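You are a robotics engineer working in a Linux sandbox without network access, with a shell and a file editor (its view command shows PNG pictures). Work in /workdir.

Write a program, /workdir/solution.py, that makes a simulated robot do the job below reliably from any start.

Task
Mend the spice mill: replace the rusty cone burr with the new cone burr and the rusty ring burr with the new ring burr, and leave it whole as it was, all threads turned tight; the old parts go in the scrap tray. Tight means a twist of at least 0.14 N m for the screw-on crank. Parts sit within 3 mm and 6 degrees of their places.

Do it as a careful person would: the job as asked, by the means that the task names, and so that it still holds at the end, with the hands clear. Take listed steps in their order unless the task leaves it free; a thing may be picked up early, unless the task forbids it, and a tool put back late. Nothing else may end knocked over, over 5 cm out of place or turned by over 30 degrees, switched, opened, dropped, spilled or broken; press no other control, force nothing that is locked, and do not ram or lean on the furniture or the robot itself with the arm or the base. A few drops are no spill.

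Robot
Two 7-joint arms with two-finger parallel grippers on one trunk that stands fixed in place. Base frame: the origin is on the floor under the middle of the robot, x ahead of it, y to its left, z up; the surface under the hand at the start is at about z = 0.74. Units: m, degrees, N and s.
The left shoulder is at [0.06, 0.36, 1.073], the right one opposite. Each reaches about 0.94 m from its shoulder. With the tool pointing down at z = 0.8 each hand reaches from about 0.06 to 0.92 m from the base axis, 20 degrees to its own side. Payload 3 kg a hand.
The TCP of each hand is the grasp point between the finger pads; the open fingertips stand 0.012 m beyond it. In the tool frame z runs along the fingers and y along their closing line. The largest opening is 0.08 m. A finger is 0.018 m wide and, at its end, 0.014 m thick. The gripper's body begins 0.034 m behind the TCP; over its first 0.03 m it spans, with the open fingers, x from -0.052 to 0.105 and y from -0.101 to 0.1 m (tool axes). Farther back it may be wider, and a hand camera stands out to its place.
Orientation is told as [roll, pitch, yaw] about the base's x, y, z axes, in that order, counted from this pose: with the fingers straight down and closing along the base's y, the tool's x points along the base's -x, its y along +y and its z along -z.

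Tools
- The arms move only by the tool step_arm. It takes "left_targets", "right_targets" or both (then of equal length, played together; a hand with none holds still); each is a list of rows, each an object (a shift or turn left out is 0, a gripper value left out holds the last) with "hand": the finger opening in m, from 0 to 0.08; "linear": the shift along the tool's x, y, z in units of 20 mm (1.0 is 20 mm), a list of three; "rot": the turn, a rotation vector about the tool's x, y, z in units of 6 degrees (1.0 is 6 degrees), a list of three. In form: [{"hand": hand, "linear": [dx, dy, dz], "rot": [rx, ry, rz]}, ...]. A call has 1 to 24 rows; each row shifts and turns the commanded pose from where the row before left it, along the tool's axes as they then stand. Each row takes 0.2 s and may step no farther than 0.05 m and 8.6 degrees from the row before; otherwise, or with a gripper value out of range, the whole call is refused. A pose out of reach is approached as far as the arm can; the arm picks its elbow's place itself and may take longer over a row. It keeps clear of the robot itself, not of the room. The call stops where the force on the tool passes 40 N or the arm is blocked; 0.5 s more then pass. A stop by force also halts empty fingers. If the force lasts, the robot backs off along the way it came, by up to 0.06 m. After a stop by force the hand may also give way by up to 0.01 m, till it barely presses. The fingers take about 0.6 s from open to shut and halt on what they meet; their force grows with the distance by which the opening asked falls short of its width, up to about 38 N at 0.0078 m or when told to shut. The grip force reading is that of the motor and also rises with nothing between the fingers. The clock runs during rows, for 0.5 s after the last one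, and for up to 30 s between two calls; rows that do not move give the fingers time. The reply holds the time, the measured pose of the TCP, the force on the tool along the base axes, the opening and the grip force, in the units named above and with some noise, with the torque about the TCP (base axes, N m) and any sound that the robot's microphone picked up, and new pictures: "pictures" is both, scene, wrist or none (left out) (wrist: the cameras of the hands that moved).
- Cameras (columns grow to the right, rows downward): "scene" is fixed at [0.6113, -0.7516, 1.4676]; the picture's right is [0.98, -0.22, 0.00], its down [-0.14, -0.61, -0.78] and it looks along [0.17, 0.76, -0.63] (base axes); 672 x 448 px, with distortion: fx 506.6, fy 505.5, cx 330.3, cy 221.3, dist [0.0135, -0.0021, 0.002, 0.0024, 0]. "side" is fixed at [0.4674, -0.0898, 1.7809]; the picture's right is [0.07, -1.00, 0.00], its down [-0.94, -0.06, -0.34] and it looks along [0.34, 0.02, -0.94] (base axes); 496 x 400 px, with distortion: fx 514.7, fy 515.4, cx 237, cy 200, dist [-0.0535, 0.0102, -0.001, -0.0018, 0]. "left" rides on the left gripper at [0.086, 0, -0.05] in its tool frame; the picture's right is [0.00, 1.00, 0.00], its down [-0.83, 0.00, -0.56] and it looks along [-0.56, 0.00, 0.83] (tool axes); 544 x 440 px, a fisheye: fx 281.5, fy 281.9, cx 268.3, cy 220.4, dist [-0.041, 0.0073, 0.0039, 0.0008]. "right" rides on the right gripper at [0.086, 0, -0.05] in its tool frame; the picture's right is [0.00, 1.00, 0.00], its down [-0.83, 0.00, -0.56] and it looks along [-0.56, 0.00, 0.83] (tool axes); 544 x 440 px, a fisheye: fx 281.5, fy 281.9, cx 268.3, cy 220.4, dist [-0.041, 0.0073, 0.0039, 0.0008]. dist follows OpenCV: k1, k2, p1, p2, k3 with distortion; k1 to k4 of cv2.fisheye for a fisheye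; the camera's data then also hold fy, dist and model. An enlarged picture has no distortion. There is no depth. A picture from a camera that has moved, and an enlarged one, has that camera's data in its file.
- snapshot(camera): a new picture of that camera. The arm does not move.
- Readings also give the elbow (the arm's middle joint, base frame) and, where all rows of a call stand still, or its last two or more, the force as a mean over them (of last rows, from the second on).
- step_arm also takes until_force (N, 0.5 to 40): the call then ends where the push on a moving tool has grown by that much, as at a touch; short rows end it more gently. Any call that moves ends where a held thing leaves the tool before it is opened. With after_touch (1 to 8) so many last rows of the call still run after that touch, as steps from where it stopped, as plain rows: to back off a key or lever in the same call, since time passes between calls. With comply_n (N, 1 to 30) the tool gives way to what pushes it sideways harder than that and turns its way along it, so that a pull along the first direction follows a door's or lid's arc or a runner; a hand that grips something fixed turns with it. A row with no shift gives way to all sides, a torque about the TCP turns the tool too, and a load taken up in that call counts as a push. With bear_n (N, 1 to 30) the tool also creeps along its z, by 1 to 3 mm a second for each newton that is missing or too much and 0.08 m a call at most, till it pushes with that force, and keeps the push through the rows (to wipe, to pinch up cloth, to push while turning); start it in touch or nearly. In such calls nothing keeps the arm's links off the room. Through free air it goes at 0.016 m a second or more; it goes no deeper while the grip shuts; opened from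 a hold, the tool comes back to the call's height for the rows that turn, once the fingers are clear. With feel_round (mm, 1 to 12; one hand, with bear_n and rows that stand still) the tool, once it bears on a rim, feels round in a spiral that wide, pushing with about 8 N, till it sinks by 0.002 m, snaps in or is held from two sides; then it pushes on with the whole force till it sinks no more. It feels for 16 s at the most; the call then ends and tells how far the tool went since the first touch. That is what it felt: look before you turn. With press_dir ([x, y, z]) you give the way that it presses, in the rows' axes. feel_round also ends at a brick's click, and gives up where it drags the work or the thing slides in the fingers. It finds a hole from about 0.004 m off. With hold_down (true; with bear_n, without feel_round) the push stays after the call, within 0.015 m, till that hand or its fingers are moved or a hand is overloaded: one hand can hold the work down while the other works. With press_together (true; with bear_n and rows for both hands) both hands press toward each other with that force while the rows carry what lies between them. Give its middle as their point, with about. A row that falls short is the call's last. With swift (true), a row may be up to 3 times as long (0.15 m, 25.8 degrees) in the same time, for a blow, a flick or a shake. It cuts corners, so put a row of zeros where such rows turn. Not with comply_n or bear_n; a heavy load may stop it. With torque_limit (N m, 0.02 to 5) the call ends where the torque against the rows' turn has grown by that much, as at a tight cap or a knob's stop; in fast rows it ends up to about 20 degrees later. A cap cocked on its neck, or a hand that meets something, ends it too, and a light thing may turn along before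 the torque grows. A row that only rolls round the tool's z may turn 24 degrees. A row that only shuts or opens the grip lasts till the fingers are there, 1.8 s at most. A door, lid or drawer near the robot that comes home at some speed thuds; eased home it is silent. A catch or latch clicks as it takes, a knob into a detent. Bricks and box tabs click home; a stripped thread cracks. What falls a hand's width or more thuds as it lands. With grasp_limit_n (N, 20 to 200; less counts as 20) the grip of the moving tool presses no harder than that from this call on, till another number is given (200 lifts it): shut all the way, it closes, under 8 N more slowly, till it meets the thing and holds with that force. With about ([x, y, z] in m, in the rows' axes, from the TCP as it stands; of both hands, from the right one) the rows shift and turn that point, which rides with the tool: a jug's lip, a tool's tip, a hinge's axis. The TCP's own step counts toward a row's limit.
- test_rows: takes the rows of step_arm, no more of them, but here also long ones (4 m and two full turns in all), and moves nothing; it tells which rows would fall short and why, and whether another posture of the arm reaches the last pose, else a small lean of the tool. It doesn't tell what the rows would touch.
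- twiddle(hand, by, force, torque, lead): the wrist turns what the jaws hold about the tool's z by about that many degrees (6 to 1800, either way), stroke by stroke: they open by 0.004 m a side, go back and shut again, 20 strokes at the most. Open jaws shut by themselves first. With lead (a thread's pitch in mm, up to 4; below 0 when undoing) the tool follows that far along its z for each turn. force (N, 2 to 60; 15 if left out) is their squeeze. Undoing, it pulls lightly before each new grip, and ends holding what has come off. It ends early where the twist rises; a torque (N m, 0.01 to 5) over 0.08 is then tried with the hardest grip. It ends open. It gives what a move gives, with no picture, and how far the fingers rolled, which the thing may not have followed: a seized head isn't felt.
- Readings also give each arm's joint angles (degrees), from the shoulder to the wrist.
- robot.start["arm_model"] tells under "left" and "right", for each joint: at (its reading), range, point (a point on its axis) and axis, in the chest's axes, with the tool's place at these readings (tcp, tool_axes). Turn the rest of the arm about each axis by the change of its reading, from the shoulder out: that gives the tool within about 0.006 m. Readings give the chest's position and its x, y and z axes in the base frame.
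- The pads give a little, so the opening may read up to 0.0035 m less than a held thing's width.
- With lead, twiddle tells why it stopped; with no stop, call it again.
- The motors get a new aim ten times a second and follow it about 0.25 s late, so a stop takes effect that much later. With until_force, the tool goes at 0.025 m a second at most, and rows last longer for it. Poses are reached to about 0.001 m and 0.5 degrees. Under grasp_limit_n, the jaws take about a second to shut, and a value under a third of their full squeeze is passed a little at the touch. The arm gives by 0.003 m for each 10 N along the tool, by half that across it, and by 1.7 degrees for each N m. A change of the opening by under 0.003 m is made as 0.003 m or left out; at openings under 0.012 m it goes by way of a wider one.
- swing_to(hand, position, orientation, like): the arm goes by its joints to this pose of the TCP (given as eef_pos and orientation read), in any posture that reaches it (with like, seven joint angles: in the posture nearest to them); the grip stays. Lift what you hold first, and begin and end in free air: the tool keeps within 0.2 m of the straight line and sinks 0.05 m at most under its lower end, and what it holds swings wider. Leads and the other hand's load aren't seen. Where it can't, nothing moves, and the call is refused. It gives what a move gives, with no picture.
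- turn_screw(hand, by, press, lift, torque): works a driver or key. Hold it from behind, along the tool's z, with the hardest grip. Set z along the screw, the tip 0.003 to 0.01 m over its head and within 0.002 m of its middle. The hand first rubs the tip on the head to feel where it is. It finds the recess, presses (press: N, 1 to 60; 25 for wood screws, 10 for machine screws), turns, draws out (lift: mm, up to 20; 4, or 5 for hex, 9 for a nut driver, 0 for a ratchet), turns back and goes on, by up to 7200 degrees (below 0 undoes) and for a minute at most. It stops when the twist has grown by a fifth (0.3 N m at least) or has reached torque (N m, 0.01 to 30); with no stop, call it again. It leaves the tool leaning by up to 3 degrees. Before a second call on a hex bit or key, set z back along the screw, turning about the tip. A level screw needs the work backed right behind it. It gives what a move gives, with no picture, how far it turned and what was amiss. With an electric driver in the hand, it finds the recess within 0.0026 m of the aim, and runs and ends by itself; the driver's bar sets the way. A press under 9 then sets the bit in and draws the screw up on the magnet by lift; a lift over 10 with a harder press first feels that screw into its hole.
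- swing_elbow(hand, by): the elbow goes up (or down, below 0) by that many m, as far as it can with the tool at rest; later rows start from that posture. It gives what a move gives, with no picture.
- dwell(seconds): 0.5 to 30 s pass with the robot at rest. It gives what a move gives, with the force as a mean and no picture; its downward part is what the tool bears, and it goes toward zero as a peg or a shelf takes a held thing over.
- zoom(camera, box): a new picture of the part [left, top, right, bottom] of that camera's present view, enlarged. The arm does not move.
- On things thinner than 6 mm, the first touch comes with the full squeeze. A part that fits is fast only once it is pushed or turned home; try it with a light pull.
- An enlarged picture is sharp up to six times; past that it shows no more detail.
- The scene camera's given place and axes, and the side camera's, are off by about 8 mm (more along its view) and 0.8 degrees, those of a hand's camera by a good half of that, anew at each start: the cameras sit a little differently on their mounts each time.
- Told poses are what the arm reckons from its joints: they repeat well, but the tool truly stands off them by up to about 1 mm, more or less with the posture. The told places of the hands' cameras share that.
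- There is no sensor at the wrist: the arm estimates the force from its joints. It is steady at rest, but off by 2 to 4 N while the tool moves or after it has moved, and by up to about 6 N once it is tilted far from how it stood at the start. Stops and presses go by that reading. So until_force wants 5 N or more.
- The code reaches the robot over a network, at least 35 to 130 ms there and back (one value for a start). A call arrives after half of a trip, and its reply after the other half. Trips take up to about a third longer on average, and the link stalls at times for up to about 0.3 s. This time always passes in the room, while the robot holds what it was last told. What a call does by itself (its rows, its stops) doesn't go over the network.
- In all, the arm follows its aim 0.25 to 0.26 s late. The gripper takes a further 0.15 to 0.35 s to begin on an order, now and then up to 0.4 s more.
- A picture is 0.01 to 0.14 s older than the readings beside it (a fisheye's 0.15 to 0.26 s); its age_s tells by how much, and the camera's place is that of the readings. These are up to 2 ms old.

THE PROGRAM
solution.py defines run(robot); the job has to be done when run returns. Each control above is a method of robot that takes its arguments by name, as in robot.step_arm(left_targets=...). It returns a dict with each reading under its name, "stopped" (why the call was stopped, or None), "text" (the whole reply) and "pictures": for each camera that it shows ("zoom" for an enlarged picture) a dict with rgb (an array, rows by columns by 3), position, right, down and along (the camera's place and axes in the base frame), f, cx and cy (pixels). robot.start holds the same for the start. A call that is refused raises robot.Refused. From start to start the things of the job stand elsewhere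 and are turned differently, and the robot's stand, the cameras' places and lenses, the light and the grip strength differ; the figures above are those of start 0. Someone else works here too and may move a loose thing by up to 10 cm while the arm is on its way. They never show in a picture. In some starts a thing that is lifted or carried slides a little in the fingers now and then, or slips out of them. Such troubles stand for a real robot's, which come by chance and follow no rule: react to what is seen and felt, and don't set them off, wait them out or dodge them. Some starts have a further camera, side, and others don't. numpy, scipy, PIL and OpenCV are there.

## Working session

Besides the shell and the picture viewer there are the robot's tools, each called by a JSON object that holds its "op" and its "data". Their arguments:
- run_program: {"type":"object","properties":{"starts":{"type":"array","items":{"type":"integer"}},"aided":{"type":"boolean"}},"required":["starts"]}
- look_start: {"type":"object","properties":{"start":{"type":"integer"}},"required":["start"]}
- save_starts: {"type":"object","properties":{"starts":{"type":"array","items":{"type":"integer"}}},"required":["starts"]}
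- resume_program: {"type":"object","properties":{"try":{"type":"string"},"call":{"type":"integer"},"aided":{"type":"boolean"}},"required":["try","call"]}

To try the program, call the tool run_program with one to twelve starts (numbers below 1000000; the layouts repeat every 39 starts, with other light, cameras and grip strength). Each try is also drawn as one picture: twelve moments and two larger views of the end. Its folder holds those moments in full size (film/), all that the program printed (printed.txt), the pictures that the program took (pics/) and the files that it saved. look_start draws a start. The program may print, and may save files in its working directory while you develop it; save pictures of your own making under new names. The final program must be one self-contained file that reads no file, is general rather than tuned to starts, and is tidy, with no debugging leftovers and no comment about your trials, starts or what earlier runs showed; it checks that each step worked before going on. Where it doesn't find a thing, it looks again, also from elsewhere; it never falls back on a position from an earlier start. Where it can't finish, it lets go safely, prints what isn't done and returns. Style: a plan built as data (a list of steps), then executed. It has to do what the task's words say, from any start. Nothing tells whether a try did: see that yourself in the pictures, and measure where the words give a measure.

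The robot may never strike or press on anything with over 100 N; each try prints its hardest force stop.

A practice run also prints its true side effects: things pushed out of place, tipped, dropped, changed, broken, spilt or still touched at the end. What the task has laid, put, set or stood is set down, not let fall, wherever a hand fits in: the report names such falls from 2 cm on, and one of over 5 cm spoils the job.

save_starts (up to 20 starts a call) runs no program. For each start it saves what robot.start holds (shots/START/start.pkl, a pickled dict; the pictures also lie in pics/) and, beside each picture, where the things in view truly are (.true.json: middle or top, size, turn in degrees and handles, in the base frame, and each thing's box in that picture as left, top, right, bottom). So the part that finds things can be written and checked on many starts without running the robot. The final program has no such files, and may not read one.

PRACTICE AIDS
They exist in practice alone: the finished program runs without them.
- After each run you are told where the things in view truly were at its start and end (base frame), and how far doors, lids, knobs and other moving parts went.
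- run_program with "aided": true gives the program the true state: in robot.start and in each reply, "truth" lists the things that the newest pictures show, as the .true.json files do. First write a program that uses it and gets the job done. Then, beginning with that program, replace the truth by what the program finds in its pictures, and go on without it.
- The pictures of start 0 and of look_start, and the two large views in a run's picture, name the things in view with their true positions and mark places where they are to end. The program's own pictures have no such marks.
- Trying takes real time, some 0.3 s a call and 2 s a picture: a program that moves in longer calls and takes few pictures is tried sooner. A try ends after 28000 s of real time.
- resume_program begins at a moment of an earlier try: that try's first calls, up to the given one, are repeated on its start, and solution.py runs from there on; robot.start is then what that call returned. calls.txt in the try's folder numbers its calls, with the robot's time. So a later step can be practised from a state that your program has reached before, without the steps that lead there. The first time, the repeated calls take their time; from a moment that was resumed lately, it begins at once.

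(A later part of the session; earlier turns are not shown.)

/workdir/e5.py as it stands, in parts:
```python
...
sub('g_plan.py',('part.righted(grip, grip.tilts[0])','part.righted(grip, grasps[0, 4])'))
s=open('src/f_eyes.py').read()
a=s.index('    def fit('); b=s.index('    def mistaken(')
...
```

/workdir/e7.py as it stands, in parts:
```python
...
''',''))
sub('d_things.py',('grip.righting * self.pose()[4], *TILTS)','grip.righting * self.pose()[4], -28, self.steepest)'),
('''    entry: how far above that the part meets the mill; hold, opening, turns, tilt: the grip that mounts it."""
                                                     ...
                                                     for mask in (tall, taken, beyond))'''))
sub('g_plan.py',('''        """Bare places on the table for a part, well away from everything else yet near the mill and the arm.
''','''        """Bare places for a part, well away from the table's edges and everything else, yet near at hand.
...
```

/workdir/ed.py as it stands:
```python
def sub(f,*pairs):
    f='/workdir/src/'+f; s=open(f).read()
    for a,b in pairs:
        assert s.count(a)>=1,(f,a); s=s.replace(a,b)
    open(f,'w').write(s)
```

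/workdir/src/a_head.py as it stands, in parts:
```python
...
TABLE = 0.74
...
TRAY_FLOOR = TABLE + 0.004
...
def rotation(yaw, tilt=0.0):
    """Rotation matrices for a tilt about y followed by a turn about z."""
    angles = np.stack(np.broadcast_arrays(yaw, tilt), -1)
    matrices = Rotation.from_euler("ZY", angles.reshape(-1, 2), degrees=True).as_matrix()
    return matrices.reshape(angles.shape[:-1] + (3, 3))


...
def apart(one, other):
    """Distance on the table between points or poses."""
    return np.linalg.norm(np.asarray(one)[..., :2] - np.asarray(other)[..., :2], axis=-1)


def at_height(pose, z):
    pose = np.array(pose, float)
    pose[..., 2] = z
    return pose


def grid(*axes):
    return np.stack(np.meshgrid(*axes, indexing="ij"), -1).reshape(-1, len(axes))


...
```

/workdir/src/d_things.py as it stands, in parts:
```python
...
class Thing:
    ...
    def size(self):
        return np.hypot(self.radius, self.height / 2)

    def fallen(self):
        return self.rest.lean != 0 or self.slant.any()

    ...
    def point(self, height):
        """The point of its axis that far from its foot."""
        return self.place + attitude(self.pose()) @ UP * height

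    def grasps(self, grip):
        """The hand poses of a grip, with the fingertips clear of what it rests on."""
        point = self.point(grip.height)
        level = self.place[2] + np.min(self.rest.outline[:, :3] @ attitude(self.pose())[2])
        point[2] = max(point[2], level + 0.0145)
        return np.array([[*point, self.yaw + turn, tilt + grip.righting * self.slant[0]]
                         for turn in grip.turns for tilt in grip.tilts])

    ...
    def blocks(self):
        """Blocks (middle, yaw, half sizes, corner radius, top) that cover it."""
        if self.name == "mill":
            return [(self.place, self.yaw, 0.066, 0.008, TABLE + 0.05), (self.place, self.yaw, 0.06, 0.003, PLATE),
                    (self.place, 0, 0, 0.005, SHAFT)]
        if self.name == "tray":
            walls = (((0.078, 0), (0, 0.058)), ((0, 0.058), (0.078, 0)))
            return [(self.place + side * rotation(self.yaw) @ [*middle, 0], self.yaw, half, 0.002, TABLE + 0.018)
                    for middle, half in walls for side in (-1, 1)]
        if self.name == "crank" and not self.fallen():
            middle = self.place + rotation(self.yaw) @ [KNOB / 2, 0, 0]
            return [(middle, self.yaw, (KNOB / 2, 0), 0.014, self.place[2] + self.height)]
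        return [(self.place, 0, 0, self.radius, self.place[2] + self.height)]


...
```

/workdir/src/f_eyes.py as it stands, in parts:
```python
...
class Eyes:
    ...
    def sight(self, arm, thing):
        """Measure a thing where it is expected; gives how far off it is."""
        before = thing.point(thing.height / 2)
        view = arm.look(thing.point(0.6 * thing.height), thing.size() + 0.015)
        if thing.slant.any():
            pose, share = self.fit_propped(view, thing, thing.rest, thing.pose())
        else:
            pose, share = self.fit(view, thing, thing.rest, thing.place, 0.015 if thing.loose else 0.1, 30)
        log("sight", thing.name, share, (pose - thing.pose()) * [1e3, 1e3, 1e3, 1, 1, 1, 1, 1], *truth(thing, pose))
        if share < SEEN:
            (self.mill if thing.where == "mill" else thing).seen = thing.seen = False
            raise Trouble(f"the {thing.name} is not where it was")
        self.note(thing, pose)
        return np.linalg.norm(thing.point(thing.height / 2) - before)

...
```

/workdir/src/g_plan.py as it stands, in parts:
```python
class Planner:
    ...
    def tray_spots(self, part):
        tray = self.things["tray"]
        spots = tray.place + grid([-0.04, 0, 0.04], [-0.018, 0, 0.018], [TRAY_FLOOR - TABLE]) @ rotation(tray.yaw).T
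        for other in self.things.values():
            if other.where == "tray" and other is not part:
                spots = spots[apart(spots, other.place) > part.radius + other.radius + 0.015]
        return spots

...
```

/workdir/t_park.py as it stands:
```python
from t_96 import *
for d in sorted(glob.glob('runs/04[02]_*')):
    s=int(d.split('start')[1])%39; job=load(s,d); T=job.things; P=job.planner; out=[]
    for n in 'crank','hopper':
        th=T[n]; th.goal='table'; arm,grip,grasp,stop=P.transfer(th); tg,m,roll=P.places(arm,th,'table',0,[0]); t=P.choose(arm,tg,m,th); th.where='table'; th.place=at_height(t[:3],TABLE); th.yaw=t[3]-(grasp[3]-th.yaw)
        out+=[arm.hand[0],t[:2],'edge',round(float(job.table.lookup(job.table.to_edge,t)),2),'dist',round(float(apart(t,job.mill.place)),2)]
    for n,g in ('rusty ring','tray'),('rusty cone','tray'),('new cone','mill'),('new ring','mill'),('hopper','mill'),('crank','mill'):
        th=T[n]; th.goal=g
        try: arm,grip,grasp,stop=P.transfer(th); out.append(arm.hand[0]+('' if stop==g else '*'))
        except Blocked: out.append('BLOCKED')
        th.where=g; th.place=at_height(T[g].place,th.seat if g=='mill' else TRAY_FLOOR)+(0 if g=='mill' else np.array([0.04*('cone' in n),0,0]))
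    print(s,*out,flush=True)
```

```bash
cd /workdir; cat > e8.py <<'E'
from ed import sub
sub('g_plan.py',('''        spots = tray.place + grid([-0.04, 0, 0.04], [-0.018, 0, 0.018], [TRAY_FLOOR - TABLE]) @ rotation(tray.yaw).T
''','''        shifts = grid([-1, 0, 1], [-1, 0, 1], [0]) * ([0.063, 0.041, 0] - np.array(part.radius))
        spots = at_height(tray.place + shifts @ rotation(tray.yaw).T, TRAY_FLOOR)
'''),('apart(spots, other.place) > part.radius + other.radius + 0.015','apart(spots, other.middle()) > part.radius + other.size() + 0.007'))
sub('d_things.py',('''    def grasps(self''','''    def middle(self):
        return self.point(self.height / 2)

    def grasps(self'''),
('''        if self.name == "crank" and not self.fallen():
''','''        if self.fallen():
            return [(self.middle(), 0, 0, self.size(), self.middle()[2] + self.size())]
        if self.name == "crank":
'''))
sub('f_eyes.py',('thing.point(thing.height / 2)','thing.middle()'))
E
python3 e8.py; sed -i 's/(\[0.063, 0.041, 0\] - np.array(part.radius))/[0.063 - part.radius, 0.041 - part.radius, 0]/' src/g_plan.py; python3 t_park.py
```

```text
1 r [ 0.52  -0.385] edge 0.24 dist 0.35 r [ 0.52  -0.245] edge 0.24 dist 0.21 l l r r r r
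3 r [ 0.66  -0.525] edge 0.26 dist 0.41 r [0.485 0.07 ] edge 0.2 dist 0.25 l l r r* r r
5 r [ 0.52  -0.385] edge 0.25 dist 0.45 r [ 0.695 -0.385] edge 0.42 dist 0.44 l l r r r r
6 r [ 0.66  -0.455] edge 0.34 dist 0.38 r [0.485 0.035] edge 0.17 dist 0.27 l l r r r r
8 r [ 0.695 -0.42 ] edge 0.37 dist 0.37 r [ 0.52 -0.42] edge 0.26 dist 0.38 l l l r r r
9 r [ 0.52  -0.385] edge 0.24 dist 0.38 r [ 0.695 -0.35 ] edge 0.42 dist 0.34 l l r r r r
11 r [ 0.66 -0.42] edge 0.32 dist 0.46 r [ 0.485 -0.49 ] edge 0.24 dist 0.52 l l r r r r
12 r [ 0.66  -0.385] edge 0.33 dist 0.41 l [0.485 0.245] edge 0.15 dist 0.25 l l r r l r
14 l [0.485 0.175] edge 0.16 dist 0.32 l [ 0.485 -0.14 ] edge 0.16 dist 0.33 l l r r l l
15 r [ 0.66  -0.455] edge 0.35 dist 0.38 r [ 0.485 -0.525] edge 0.25 dist 0.44 l l r r r r
17 r [ 0.52 -0.35] edge 0.19 dist 0.28 r [0.485 0.105] edge 0.16 dist 0.25 l l r r r r
19 r [ 0.52  -0.315] edge 0.2 dist 0.29 r [0.52 0.  ] edge 0.2 dist 0.26 l l r r r r
0 r [ 0.66  -0.525] edge 0.28 dist 0.44 r [ 0.555 -0.105] edge 0.18 dist 0.24 l l r r r r
1 r [ 0.52  -0.385] edge 0.24 dist 0.35 r [ 0.52  -0.245] edge 0.24 dist 0.21 l l r r r r
3 r [ 0.66  -0.525] edge 0.26 dist 0.41 r [0.485 0.07 ] edge 0.21 dist 0.25 l l r r* r r
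5 r [ 0.52  -0.385] edge 0.24 dist 0.45 r [ 0.695 -0.385] edge 0.4 dist 0.44 l l r r r r
6 r [ 0.66  -0.455] edge 0.33 dist 0.38 r [0.485 0.035] edge 0.16 dist 0.27 l l r r r r
8 r [ 0.695 -0.42 ] edge 0.36 dist 0.37 r [ 0.52 -0.42] edge 0.24 dist 0.38 l l l r r r
9 r [ 0.625 -0.42 ] edge 0.34 dist 0.4 r [ 0.52  -0.315] edge 0.24 dist 0.31 l l r l r r
11 r [ 0.625 -0.455] edge 0.28 dist 0.49 r [ 0.66  -0.245] edge 0.42 dist 0.3 l l r r r r
12 r [ 0.66  -0.385] edge 0.34 dist 0.41 l [0.485 0.245] edge 0.17 dist 0.25 l l r r l r
14 l [0.485 0.175] edge 0.16 dist 0.32 l [ 0.485 -0.14 ] edge 0.16 dist 0.33 l l r r l l
15 r [ 0.66  -0.455] edge 0.32 dist 0.38 r [ 0.485 -0.525] edge 0.25 dist 0.44 l l r r r r
18 r [ 0.52  -0.455] edge 0.28 dist 0.49 r [ 0.695 -0.385] edge 0.36 dist 0.47 l l r r r r
```

```bash
cd /workdir && ls && wc -l src/*.py && cat mk
```

```text
__pycache__
ba1.pkl
ba1.py
build.sh
devlib.py
drops.py
ds.py
e1.py
e2.py
e3.py
e4.py
e5.py
e6.py
e7.py
e8.py
ed.py
ev.sh
kin0.py
lg.sh
m1.png
m2.png
m_186.png
m_203.png
map1.py
mk
mont.py
mounts.pkl
old
pics
pk.py
rel.py
runs
shots
shw.py
solution.py
src
src_aided_bak
src_v1_bak
src_v2_bak
src_v3_bak
src_v4_bak
start0
stub.py
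t_42.py
t_78.py
t_88.py
t_90.py
t_96.py
t_cal.py
t_cand.py
t_cover.py
t_fp.py
t_full.py
t_hand.py
t_hand2.py
t_hop.py
t_leaf.py
t_lie.py
t_look.py
t_map.py
t_mill.py
t_ov.py
t_park.py
t_plan.py
t_prof.py
t_prof2.py
t_prop.py
t_red.py
t_scan.py
t_shots.py
t_sight.py
t_sus.py
t_sus2.py
t_true.py
t_up.py
t_yaw.py
t_yaw2.py
true.pkl
vis0.py
vt.py
x_catch.py
  121 src/a_head.py
  183 src/b_arm.py
  129 src/c_view.py
   44 src/d_shapes.py
  136 src/d_things.py
   34 src/dev.py
   72 src/dev_aided.py
   17 src/dev_drop.py
   41 src/dev_lab.py
   48 src/dev_lab2.py
   95 src/e_room.py
  153 src/f_eyes.py
  148 src/g_plan.py
  308 src/h_job.py
   21 src/x_catch.py
   28 src/x_tight.py
   23 src/x_undo.py
 1601 total
./build.sh a_head.py b_arm.py c_view.py d_shapes.py d_things.py e_room.py f_eyes.py g_plan.py h_job.py dev.py "$@"
```

```bash
cd /workdir/src && cat a_head.py b_arm.py c_view.py
```

```text
"""Mend the spice mill: take it apart, swap both burrs, and build it up again.

Everything is found with the hand cameras, which are first calibrated on the hopper's rim.
A hand pose is [x, y, z, yaw, tilt] of the middle of the pads; a positive tilt raises the camera.
Lengths are in metres and angles in degrees.
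"""
from collections import namedtuple
from contextlib import suppress

import cv2
import numpy as np
from scipy.optimize import least_squares
from scipy.spatial.transform import Rotation

PLAN = [
    ("survey",),
    ("find", "mill"),
    ("calibrate", "left"),
    ("calibrate", "right"),
    ("find", "tray", "new ring", "new cone"),
    ("move", "crank", "table"),
    ("move", "hopper", "table"),
    ("move", "rusty ring", "tray"),
    ("move", "rusty cone", "tray"),
    ("move", "new cone", "mill"),
    ("move", "new ring", "mill"),
    ("move", "hopper", "mill"),
    ("move", "crank", "mill"),
    ("withdraw",),
]

TABLE = 0.74
TRAVEL = TABLE + 0.26       # height at which a hand and its load clear everything
PLATE = TABLE + 0.088       # top plate of the mill
SHAFT = TABLE + 0.168       # tip of the shaft
SPOKES = TABLE + 0.15       # top of the hopper's rim and spokes
HUB = TABLE + 0.156         # top of the hopper's hub, where the tight crank sits
TRAY_FLOOR = TABLE + 0.004
KNOB = 0.063                # from the crank's hub to its knob
PITCH, TURNS = 0.00125, 6    # of the crank's thread
TWIST = 0.45                # most that the crank is twisted with, in N m; the fingers slip at about as much
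STROKE = 270                # a whole number of the flutes in the crank's hub
LEAN = 45                   # tilt that keeps the palm off the shaft while a burr is held
TOUCH = 7                   # force that counts as a touch, in N
MARGIN = 0.002              # least gap between the things and the balls that generously cover the hand
PAD = 0.003                 # from the TCP to the middle of the pads
GRAZING = 0.1               # sine of the angle under which a face counts as seen edge-on
SEEN = 0.3                  # share of an outline that has to show where a thing is expected
FOUND = 0.42                # the same, where it is searched for
SURE = 0.6                  # the same, to look no further
TOLL = 0.1                  # taken off the share where a part is supposed to be propped up
LOOKOUTS = [("right", [0.45, -0.32, TABLE + 0.42, 0, -8]), ("left", [0.45, 0.22, TABLE + 0.42, 0, -8]),
            ("right", [0.62, -0.2, TABLE + 0.36, 30, 25]), ("left", [0.62, 0.1, TABLE + 0.36, -30, 25]),
            ("right", [0.55, -0.3, TABLE + 0.3, 90, 0]), ("left", [0.55, 0.2, TABLE + 0.3, -90, 0]),
            ("right", [0.48, -0.42, TABLE + 0.34, 0, 35]), ("left", [0.48, 0.32, TABLE + 0.34, 0, 35]),
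            ("right", [0.72, -0.3, TABLE + 0.3, 110, 10]), ("left", [0.72, 0.22, TABLE + 0.3, -110, 10]),
            ("right", [0.5, -0.06, TABLE + 0.34, 20, 35])]
# turn from the arm's heading, tilt, height of the hand, shift to its side
CALIBRATION_VIEWS = [(0, 0, TRAVEL + 0.12, 0), (0, 0, TRAVEL, 0.05), (80, 0, TRAVEL, -0.04),
                     (160, 0, TRAVEL + 0.02, 0), (170, LEAN, TRAVEL, 0.04), (100, LEAN, TRAVEL + 0.04, -0.03)]
UP = np.array([0.0, 0.0, 1.0])


class Trouble(Exception):
    """A step did not work as planned."""


class Hopeless(Exception):
    """Trying again would not help."""


class Blocked(Trouble):
    """There is no way to take a part."""


class Moved(Trouble):
    """A thing was seen, but not quite where it was expected."""


def wrap(angle, period=360):
    return (angle + period / 2) % period - period / 2


def rotation(yaw, tilt=0.0):
    """Rotation matrices for a tilt about y followed by a turn about z."""
    angles = np.stack(np.broadcast_arrays(yaw, tilt), -1)
    matrices = Rotation.from_euler("ZY", angles.reshape(-1, 2), degrees=True).as_matrix()
    return matrices.reshape(angles.shape[:-1] + (3, 3))


def attitude(poses):
    """Rotation matrices for poses [x, y, z, yaw, lean, spin, tip about x, tip about y] of things."""
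    tips = Rotation.from_rotvec(poses[..., 6:] @ np.eye(2, 3), degrees=True)
    return (tips * Rotation.from_euler("ZYZ", poses[..., 3:6], degrees=True)).as_matrix()


def tool_axes(pose):
    return rotation(pose[..., 3], pose[..., 4]) * [-1, 1, -1]


def apart(one, other):
    """Distance on the table between points or poses."""
    return np.linalg.norm(np.asarray(one)[..., :2] - np.asarray(other)[..., :2], axis=-1)


def at_height(pose, z):
    pose = np.array(pose, float)
    pose[..., 2] = z
    return pose


def grid(*axes):
    return np.stack(np.meshgrid(*axes, indexing="ij"), -1).reshape(-1, len(axes))


def between(start, end, step=0.04, turn=8.0):
    """Evenly spaced poses that lead from start (left out) to end."""
    change = end - start
    count = max(np.linalg.norm(change[..., :3], axis=-1).max() / step,
                np.linalg.norm(change[..., 3:], axis=-1).max() / turn, 1)
    return list(np.linspace(start, end, int(np.ceil(count)) + 1)[1:])


class Arm:
    """Readings, kinematics and motions of one arm."""

    def __init__(self, robot, hand):
        self.robot, self.hand = robot, hand
        self.side = 1 if hand == "left" else -1
        self.model = {key: np.array(value) for key, value in robot.start["arm_model"][hand].items()}
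        self.chest = np.array(robot.start["chest position"])
        self.shoulder = self.chest + self.model["point"][0]
        self.mount = np.zeros(6)
        self.pose, self.load = np.zeros(5), None
        self.read(robot.start)
        self.first_view, self.first_pose = View(self, robot.start["pictures"][hand]), (self.pose[:3], self.axes)
        self.home = np.array([0.44, 0.4 * self.side, TRAVEL + 0.1, 0, 0])
        joints = self.joints[None]
        for pose in between(self.pose, self.home, 0.01):
            joints = self.follow(joints, pose[None])[0]
        self.home_joints = joints[0]

    def read(self, reply):
        value = lambda name: np.array(reply[f"{self.hand}_{name}"], float)
        turned = Rotation.from_euler("xyz", value("orientation"), degrees=True)
        yaw, tilt, _ = turned.as_euler("ZYX", degrees=True)
        self.axes = turned.as_matrix() * [-1, 1, -1]
        self.pose = np.array([*value("eef_pos") + PAD * self.axes[:, 2],
                              self.pose[3] + wrap(yaw - self.pose[3]), tilt])
        self.joints = value("joint angles")
        self.width = float(value("gripper_width"))

    def chain(self, joints):
        """Pad position, tool axes, and each joint's point and axis, for many postures at once."""
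        model = self.model
        turn, shift = np.tile(np.eye(3), (len(joints), 1, 1)), self.chest
        points, axes = [], []
        for angle, point, axis in zip(np.radians(joints - model["at"]).T, model["point"], model["axis"]):
            points.append(shift + turn @ point)
            axes.append(turn @ axis)
            turn = turn @ Rotation.from_rotvec(np.outer(angle, axis)).as_matrix()
            shift = points[-1] - turn @ point
        tool = turn @ model["tool_axes"].T
        return shift + turn @ model["tcp"] + PAD * tool[..., 2], tool, np.stack(points, 1), np.stack(axes, 1)

    def follow(self, joints, poses):
        """Postures for poses near those of the given ones, and the degrees that their joints have to spare."""
        low, high = self.model["range"].T.copy()
        low[3] = 30     # the elbow is stretched here
        wanted = tool_axes(poses)
        damping = np.diag([1e-4, 1e-4, 2e-3, 1e-4, 1e-4, 1e-4, 1e-4])
        for _ in range(3):
            place, tool, points, axes = self.chain(joints)
            turn = Rotation.from_matrix(wanted @ tool.swapaxes(1, 2)).as_rotvec()
            error = np.hstack([poses[:, :3] - place, 0.3 * turn])
            slopes = np.concatenate([np.cross(axes, place[:, None] - points), 0.3 * axes], 2)
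            pull = slopes @ error[..., None]
            pull[:, 2, 0] -= 2e-4 * np.radians(joints[:, 2])
            change = np.linalg.solve(slopes @ slopes.swapaxes(1, 2) + damping, pull)[..., 0]
            joints = np.clip(joints + np.degrees(change).clip(-15, 15), low, high)
        spare = np.minimum(joints - low, high - joints).min(1)
        return joints, np.where(np.linalg.norm(error, axis=1) < 0.004, spare, -1.0)

    def rows(self, poses):
        """The rows that lead from the present pose through the given ones."""
        rows, place, axes = [], self.pose[:3] - PAD * self.axes[:, 2], self.axes
        for pose in poses:
            next_axes = tool_axes(pose)
            next_place = pose[:3] - PAD * next_axes[:, 2]
            turn = Rotation.from_matrix(axes.T @ next_axes).as_rotvec(degrees=True)
            rows.append({"linear": (axes.T @ (next_place - place) / 0.02).tolist(), "rot": (turn / 6).tolist()})
            place, axes = next_place, next_axes
        return rows

    def play(self, rows, yaw=None, **options):
        """Play rows that end at the given yaw; gives the reason for a stop, or None."""
        before = self.pose[3], self.joints[6]
        reply = self.robot.step_arm(**{f"{self.hand}_targets": rows}, **options)
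        self.read(reply)
        if yaw is None or reply["stopped"]:
            yaw = before[0] + self.side * (self.joints[6] - before[1])
        self.pose[3] = yaw + wrap(self.pose[3] - yaw)
        return reply["stopped"]

    def through(self, *ends):
        """Move through free air along straight lines, and come to rest."""
        poses = [self.pose]
        for end in ends:
            poses += between(poses[-1], end, *((0.025, 6) if self.load else (0.04, 7.5)))
        poses = poses[1:] + poses[-1:] * 2
        rows = self.rows(poses)
        for first in range(0, len(rows), 24):
            stop = self.play(rows[first:first + 24], poses[first:first + 24][-1][3])
            if stop:
                raise Trouble(f"the {self.hand} arm was stopped: {stop}")

    def settle(self, pose):
        """Move to a pose nearby and correct what is left over."""
        for _ in range(3):
            self.through(pose)
            if np.linalg.norm(self.pose[:3] - pose[:3]) < 0.0005:
                return
        if np.linalg.norm(self.pose[:3] - pose[:3]) > 0.003:
            raise Trouble(f"the {self.hand} hand does not reach its place")

    def travel(self, pose):
        """Rise, then cross the table to a pose that is high enough."""
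        self.through(at_height(self.pose, max(self.pose[2], TRAVEL)), pose)

    def go_home(self):
        """Rise, draw back until there is a way to swing into the resting posture, and swing."""
        for _ in range(6):
            if np.abs(self.joints - self.home_joints).max() < 10:
                return
            self.rise()
            self.play(self.rows(between(self.pose, self.pose + (self.home - self.pose) * [0.3, 0.3, 0.7, 0.3, 0.3])))
            with suppress(self.robot.Refused):
                reply = self.robot.swing_to(hand=self.hand, position=(self.home[:3] + PAD * UP).tolist(),
                                            orientation=[0, 0, 0], like=self.home_joints.tolist())
                self.pose[3] = 0
                self.read(reply)
                if not reply["stopped"]:
                    return
        if apart(self.pose, self.home) > 0.1:
            raise Trouble(f"the {self.hand} arm cannot get out of the way")

    def probe(self, pose, step=0.005, force=TOUCH):
        """Move slowly to a pose; tells whether a touch ended it early."""
        while np.linalg.norm(pose[:3] - self.pose[:3]) > 0.0015:
            poses = between(self.pose, pose, step)
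            if self.play(self.rows(poses[:24]), until_force=force):
                self.rest()
                return True
            if len(poses) <= 24:
                break
        return False

    def rise(self):
        self.through(at_height(self.pose, max(self.pose[2], TRAVEL)))

    def feel(self):
        """Bear down and feel round for the hole that the held part belongs in."""
        self.play([{}] * 3, bear_n=8, feel_round=5, press_dir=(self.axes.T @ -UP).tolist())

    def rest(self):
        self.play([{}] * 2)

    def grip(self, width):
        for _ in range(3):
            if not self.play([{"hand": width}, {}, {}]):
                return

    def let_go(self):
        self.load = None
        self.grip(min(self.width + 0.018, 0.08))

    def roll(self, angle, lead=0.0, per_row=24, **options):
        """Turn the upright hand, anticlockwise from above, rising by lead with each turn."""
        count = int(np.ceil(abs(angle) / per_row))
        row = {"rot": [0, 0, -angle / count / 6], "linear": [0, 0, -lead * angle / 360 / count / 0.02]}
        return self.play([row] * count, self.pose[3] + angle, **options)

    def roll_room(self):
        """How far the upright hand can still turn clockwise and anticlockwise."""
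        return np.abs(np.sort(self.side * (self.model["range"][6] - self.joints[6]))).tolist()

    def snapshot(self):
        return View(self, self.robot.snapshot(camera=self.hand)["pictures"][self.hand])

    def pixels(self, pose, points):
        """Where points would lie in the camera's picture with the hand at a pose."""
        place, axes = self.first_pose
        return self.first_view.project(place + (points - pose[:3]) @ tool_axes(pose) @ axes.T)

    def shows(self, pose, point, margin=0.2):
        return self.first_view.within(self.pixels(pose, point), margin)

    def look(self, point, radius):
        """An enlarged picture of the ball of that radius round a point."""
        pixels = self.pixels(self.pose, point + radius * np.vstack([np.eye(3), -np.eye(3), grid(*[[-0.57, 0.57]] * 3)]))
        size = self.first_view.size
        low = np.clip(pixels.min(0), 20, size - 60)
        box = [int(edge) for edge in (*low, *np.clip(pixels.max(0), low + 40, size - 20))]
        return View(self, self.robot.zoom(camera=self.hand, box=box)["pictures"]["zoom"])


class View:
    """One picture of a hand camera, with its geometry."""

    def __init__(self, arm, picture):
        self.arm, self.rgb = arm, np.asarray(picture["rgb"])
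        self.told_place = np.array(picture["position"], float)
        told = np.column_stack([picture["right"], picture["down"], picture["along"]])
        self.told_axes = Rotation.from_matrix(told).as_matrix()
        self.focal = np.float32([picture["f"], picture.get("fy", picture["f"])])
        self.centre = np.float32([picture["cx"], picture["cy"]])
        self.fisheye = list(picture["dist"]) if picture.get("model") == "fisheye" else None
        self.size = np.array(self.rgb.shape[1::-1])
        self.colour = np.log(cv2.GaussianBlur(self.rgb.astype(np.float32), (0, 0), 1) + 4)
        self.edges = self.find_edges()

    def find_edges(self):
        """Thin edges as vectors at twice the angle of their normals, of length one where they are clear."""
        shade = np.sqrt(self.rgb.astype(np.float32) / 255 + 0.02)
        shade = cv2.GaussianBlur(shade, (0, 0), 0.7 if self.fisheye else 1.3)
        across, down = (cv2.Sobel(shade, cv2.CV_32F, *order) / 8 for order in ((1, 0), (0, 1)))
        doubled = ((across + 1j * down) ** 2).sum(-1)
        slope = np.sqrt(doubled) * 1e4
        thin = cv2.Canny(np.int16(slope.real), np.int16(slope.imag), 20, 40, L2gradient=True) > 0
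        edges = thin * doubled / (np.abs(doubled) + 0.008 ** 2)
        return np.dstack([edges.real, edges.imag]).astype(np.float32)

    def frame(self):
        """Place and axes of the camera, corrected for how it sits on its mount."""
        shift, turn = self.arm.mount[:3], self.arm.mount[3:]
        return self.told_place + self.told_axes @ shift, self.told_axes @ Rotation.from_rotvec(turn).as_matrix()

    def project(self, points):
        place, axes = self.frame()
        return self.pixels((points - place) @ axes)

    def pixels(self, local):
        """Pixels of points that are given in the camera's axes."""
        if self.fisheye is None:
            return local[..., :2] / np.maximum(local[..., 2:], 1e-3) * self.focal + self.centre
        across = np.hypot(local[..., :1], local[..., 1:2]) + 1e-9
        angle = np.arctan2(across, local[..., 2:])
        angle = angle * np.polyval([*self.fisheye[::-1], 1], angle ** 2)
        return local[..., :2] / across * angle * self.focal + self.centre

    def within(self, pixels, margin):
        """Whether pixels are that share of the picture away from its sides and the palm."""
        column, row = np.moveaxis(pixels / self.size, -1, 0)
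        return (np.abs(column - 0.5) < 0.5 - margin) & (0.7 * margin < row) & (row < 0.8 - margin)

    def sample(self, image, pixels):
        """Values of an image at pixels (an array of at least three dimensions); zero outside."""
        flat = pixels.reshape(-1, *pixels.shape[-2:]).astype(np.float32)
        values = cv2.remap(image, flat, None, cv2.INTER_LINEAR)
        return values.reshape(pixels.shape[:-1] + image.shape[2:])

    def trace(self, outline, poses):
        """Pixels of an outline at each pose, and the stretch in the picture that each of them stands for."""
        axes = np.float32(attitude(poses))
        place, view_axes = self.frame()
        camera = np.float32((place - poses[:, None, :3]) @ axes)
        points, tangents, *normals = (outline[:, first:first + 3] for first in (0, 3, 6, 9))
        facing = np.maximum(*(camera[:, 0] @ normal.T - (points * normal).sum(1) for normal in normals))
        facing = facing > GRAZING * np.linalg.norm(camera, axis=-1)
        points, tangents = (np.tile(vectors, (len(poses), 1, 1)) for vectors in (points, tangents))
        flanks = outline[:, 12] != 0
        girth, flare = outline[flanks, 12:].T
        x, y, z = np.moveaxis(camera - outline[flanks, :3], -1, 0)
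        cosine = flare * z / (np.hypot(x, y) + 1e-9)
        bearing = np.arctan2(y, x) + np.sign(girth) * np.arccos(cosine.clip(-1, 1))
        radial = np.dstack([np.cos(bearing), np.sin(bearing)])
        points[:, flanks, :2] += np.abs(girth)[:, None] * radial
        tangents[:, flanks, :2] += (flare * outline[flanks, 5])[:, None] * radial
        facing[:, flanks] = np.abs(cosine) < 1
        turn = axes.swapaxes(1, 2) @ np.float32(view_axes)
        pixels, ahead = (self.pixels((spots - camera) @ turn) for spots in (points, points + 0.1 * tangents))
        return pixels, (ahead - pixels) * facing[..., None]

    def match(self, outline, poses, slack):
        """For each pose, the share of the outline that has an edge along it within the slack.

        It is the geometric mean over two directions at right angles, so one straight edge counts for nothing."""
        distance = np.linalg.norm(poses[:, :3].mean(0) + outline[:, :3].mean(0) - self.frame()[0])
        blur = max(slack * self.focal[0] / distance, 1.0)
        field = cv2.GaussianBlur(self.edges, (0, 0), blur) * float(blur * np.sqrt(2 * np.pi))
        field /= np.maximum(np.linalg.norm(field, axis=-1, keepdims=True), 1)
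        shares = []
        for some in np.array_split(poses, len(poses) // 500 + 1):
            pixels, stretch = self.trace(np.float32(outline), some)
            stretch, edges = (pairs.view(np.complex64)[..., 0] for pairs in (stretch, self.sample(field, pixels)))
            length = np.abs(stretch) + 1e-9
            doubled = stretch ** 2 / length
            support = -(doubled * edges.conj()).real / length
            met, whole = ((weight * length).sum(1).clip(0) ** 2 - np.abs((weight * doubled).sum(1)) ** 2
                          for weight in (support, 1))
            shares.append(np.sqrt(met.clip(0) / whole.clip(1)))
        return np.concatenate(shares)

    def fit(self, outline, pose, spans, step, moves=np.eye(8), doubt=0.0):
        """The pose near a given one that matches best, and its share.

        It is sought within spans along the moves; a metre's departure costs doubt of the share."""
        degrees = np.degrees(1 / np.linalg.norm(outline[:, :3], axis=1).max())
        spans, units = np.pad(spans, (0, 8 - len(spans))), np.repeat([1, degrees], [3, 5])
        moves, counts = (moves * units[:, None])[spans > 0], np.round(spans / units / step)[spans > 0]

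        def rate(offsets):
            shares = self.match(outline, pose + offsets @ moves, max(0.6 * step, 0.0003))
            return shares - doubt * np.linalg.norm(offsets, axis=1)

        offsets = step * grid(*[np.arange(-count, count + 1) for count in counts])
        shares, peaks = rate(offsets), []
        while len(peaks) < 6 and shares.max() > -1:
            peaks.append(offsets[shares.argmax()])
            shares[np.abs(offsets - peaks[-1]).max(1) < 1.5 * step] = -1
        totals = np.zeros(len(peaks))
        while step > 0.0001:
            step *= 0.6
            offsets = np.array(peaks)[:, None] + step * grid(*[[0, -1, 1]] * len(moves))
            shares = rate(np.vstack(offsets)).reshape(len(peaks), -1)
            peaks = offsets[np.arange(len(peaks)), shares.argmax(1)]
            totals += shares.max(1)
        return pose + peaks[totals.argmax()] @ moves, shares[totals.argmax()].max()

    def redness(self, points):
        """How much redder than green the picture is at the points, as a rule."""
        red, green, _ = self.sample(self.colour, self.project(points)[None])[0].T
        return np.median(red - green)
```

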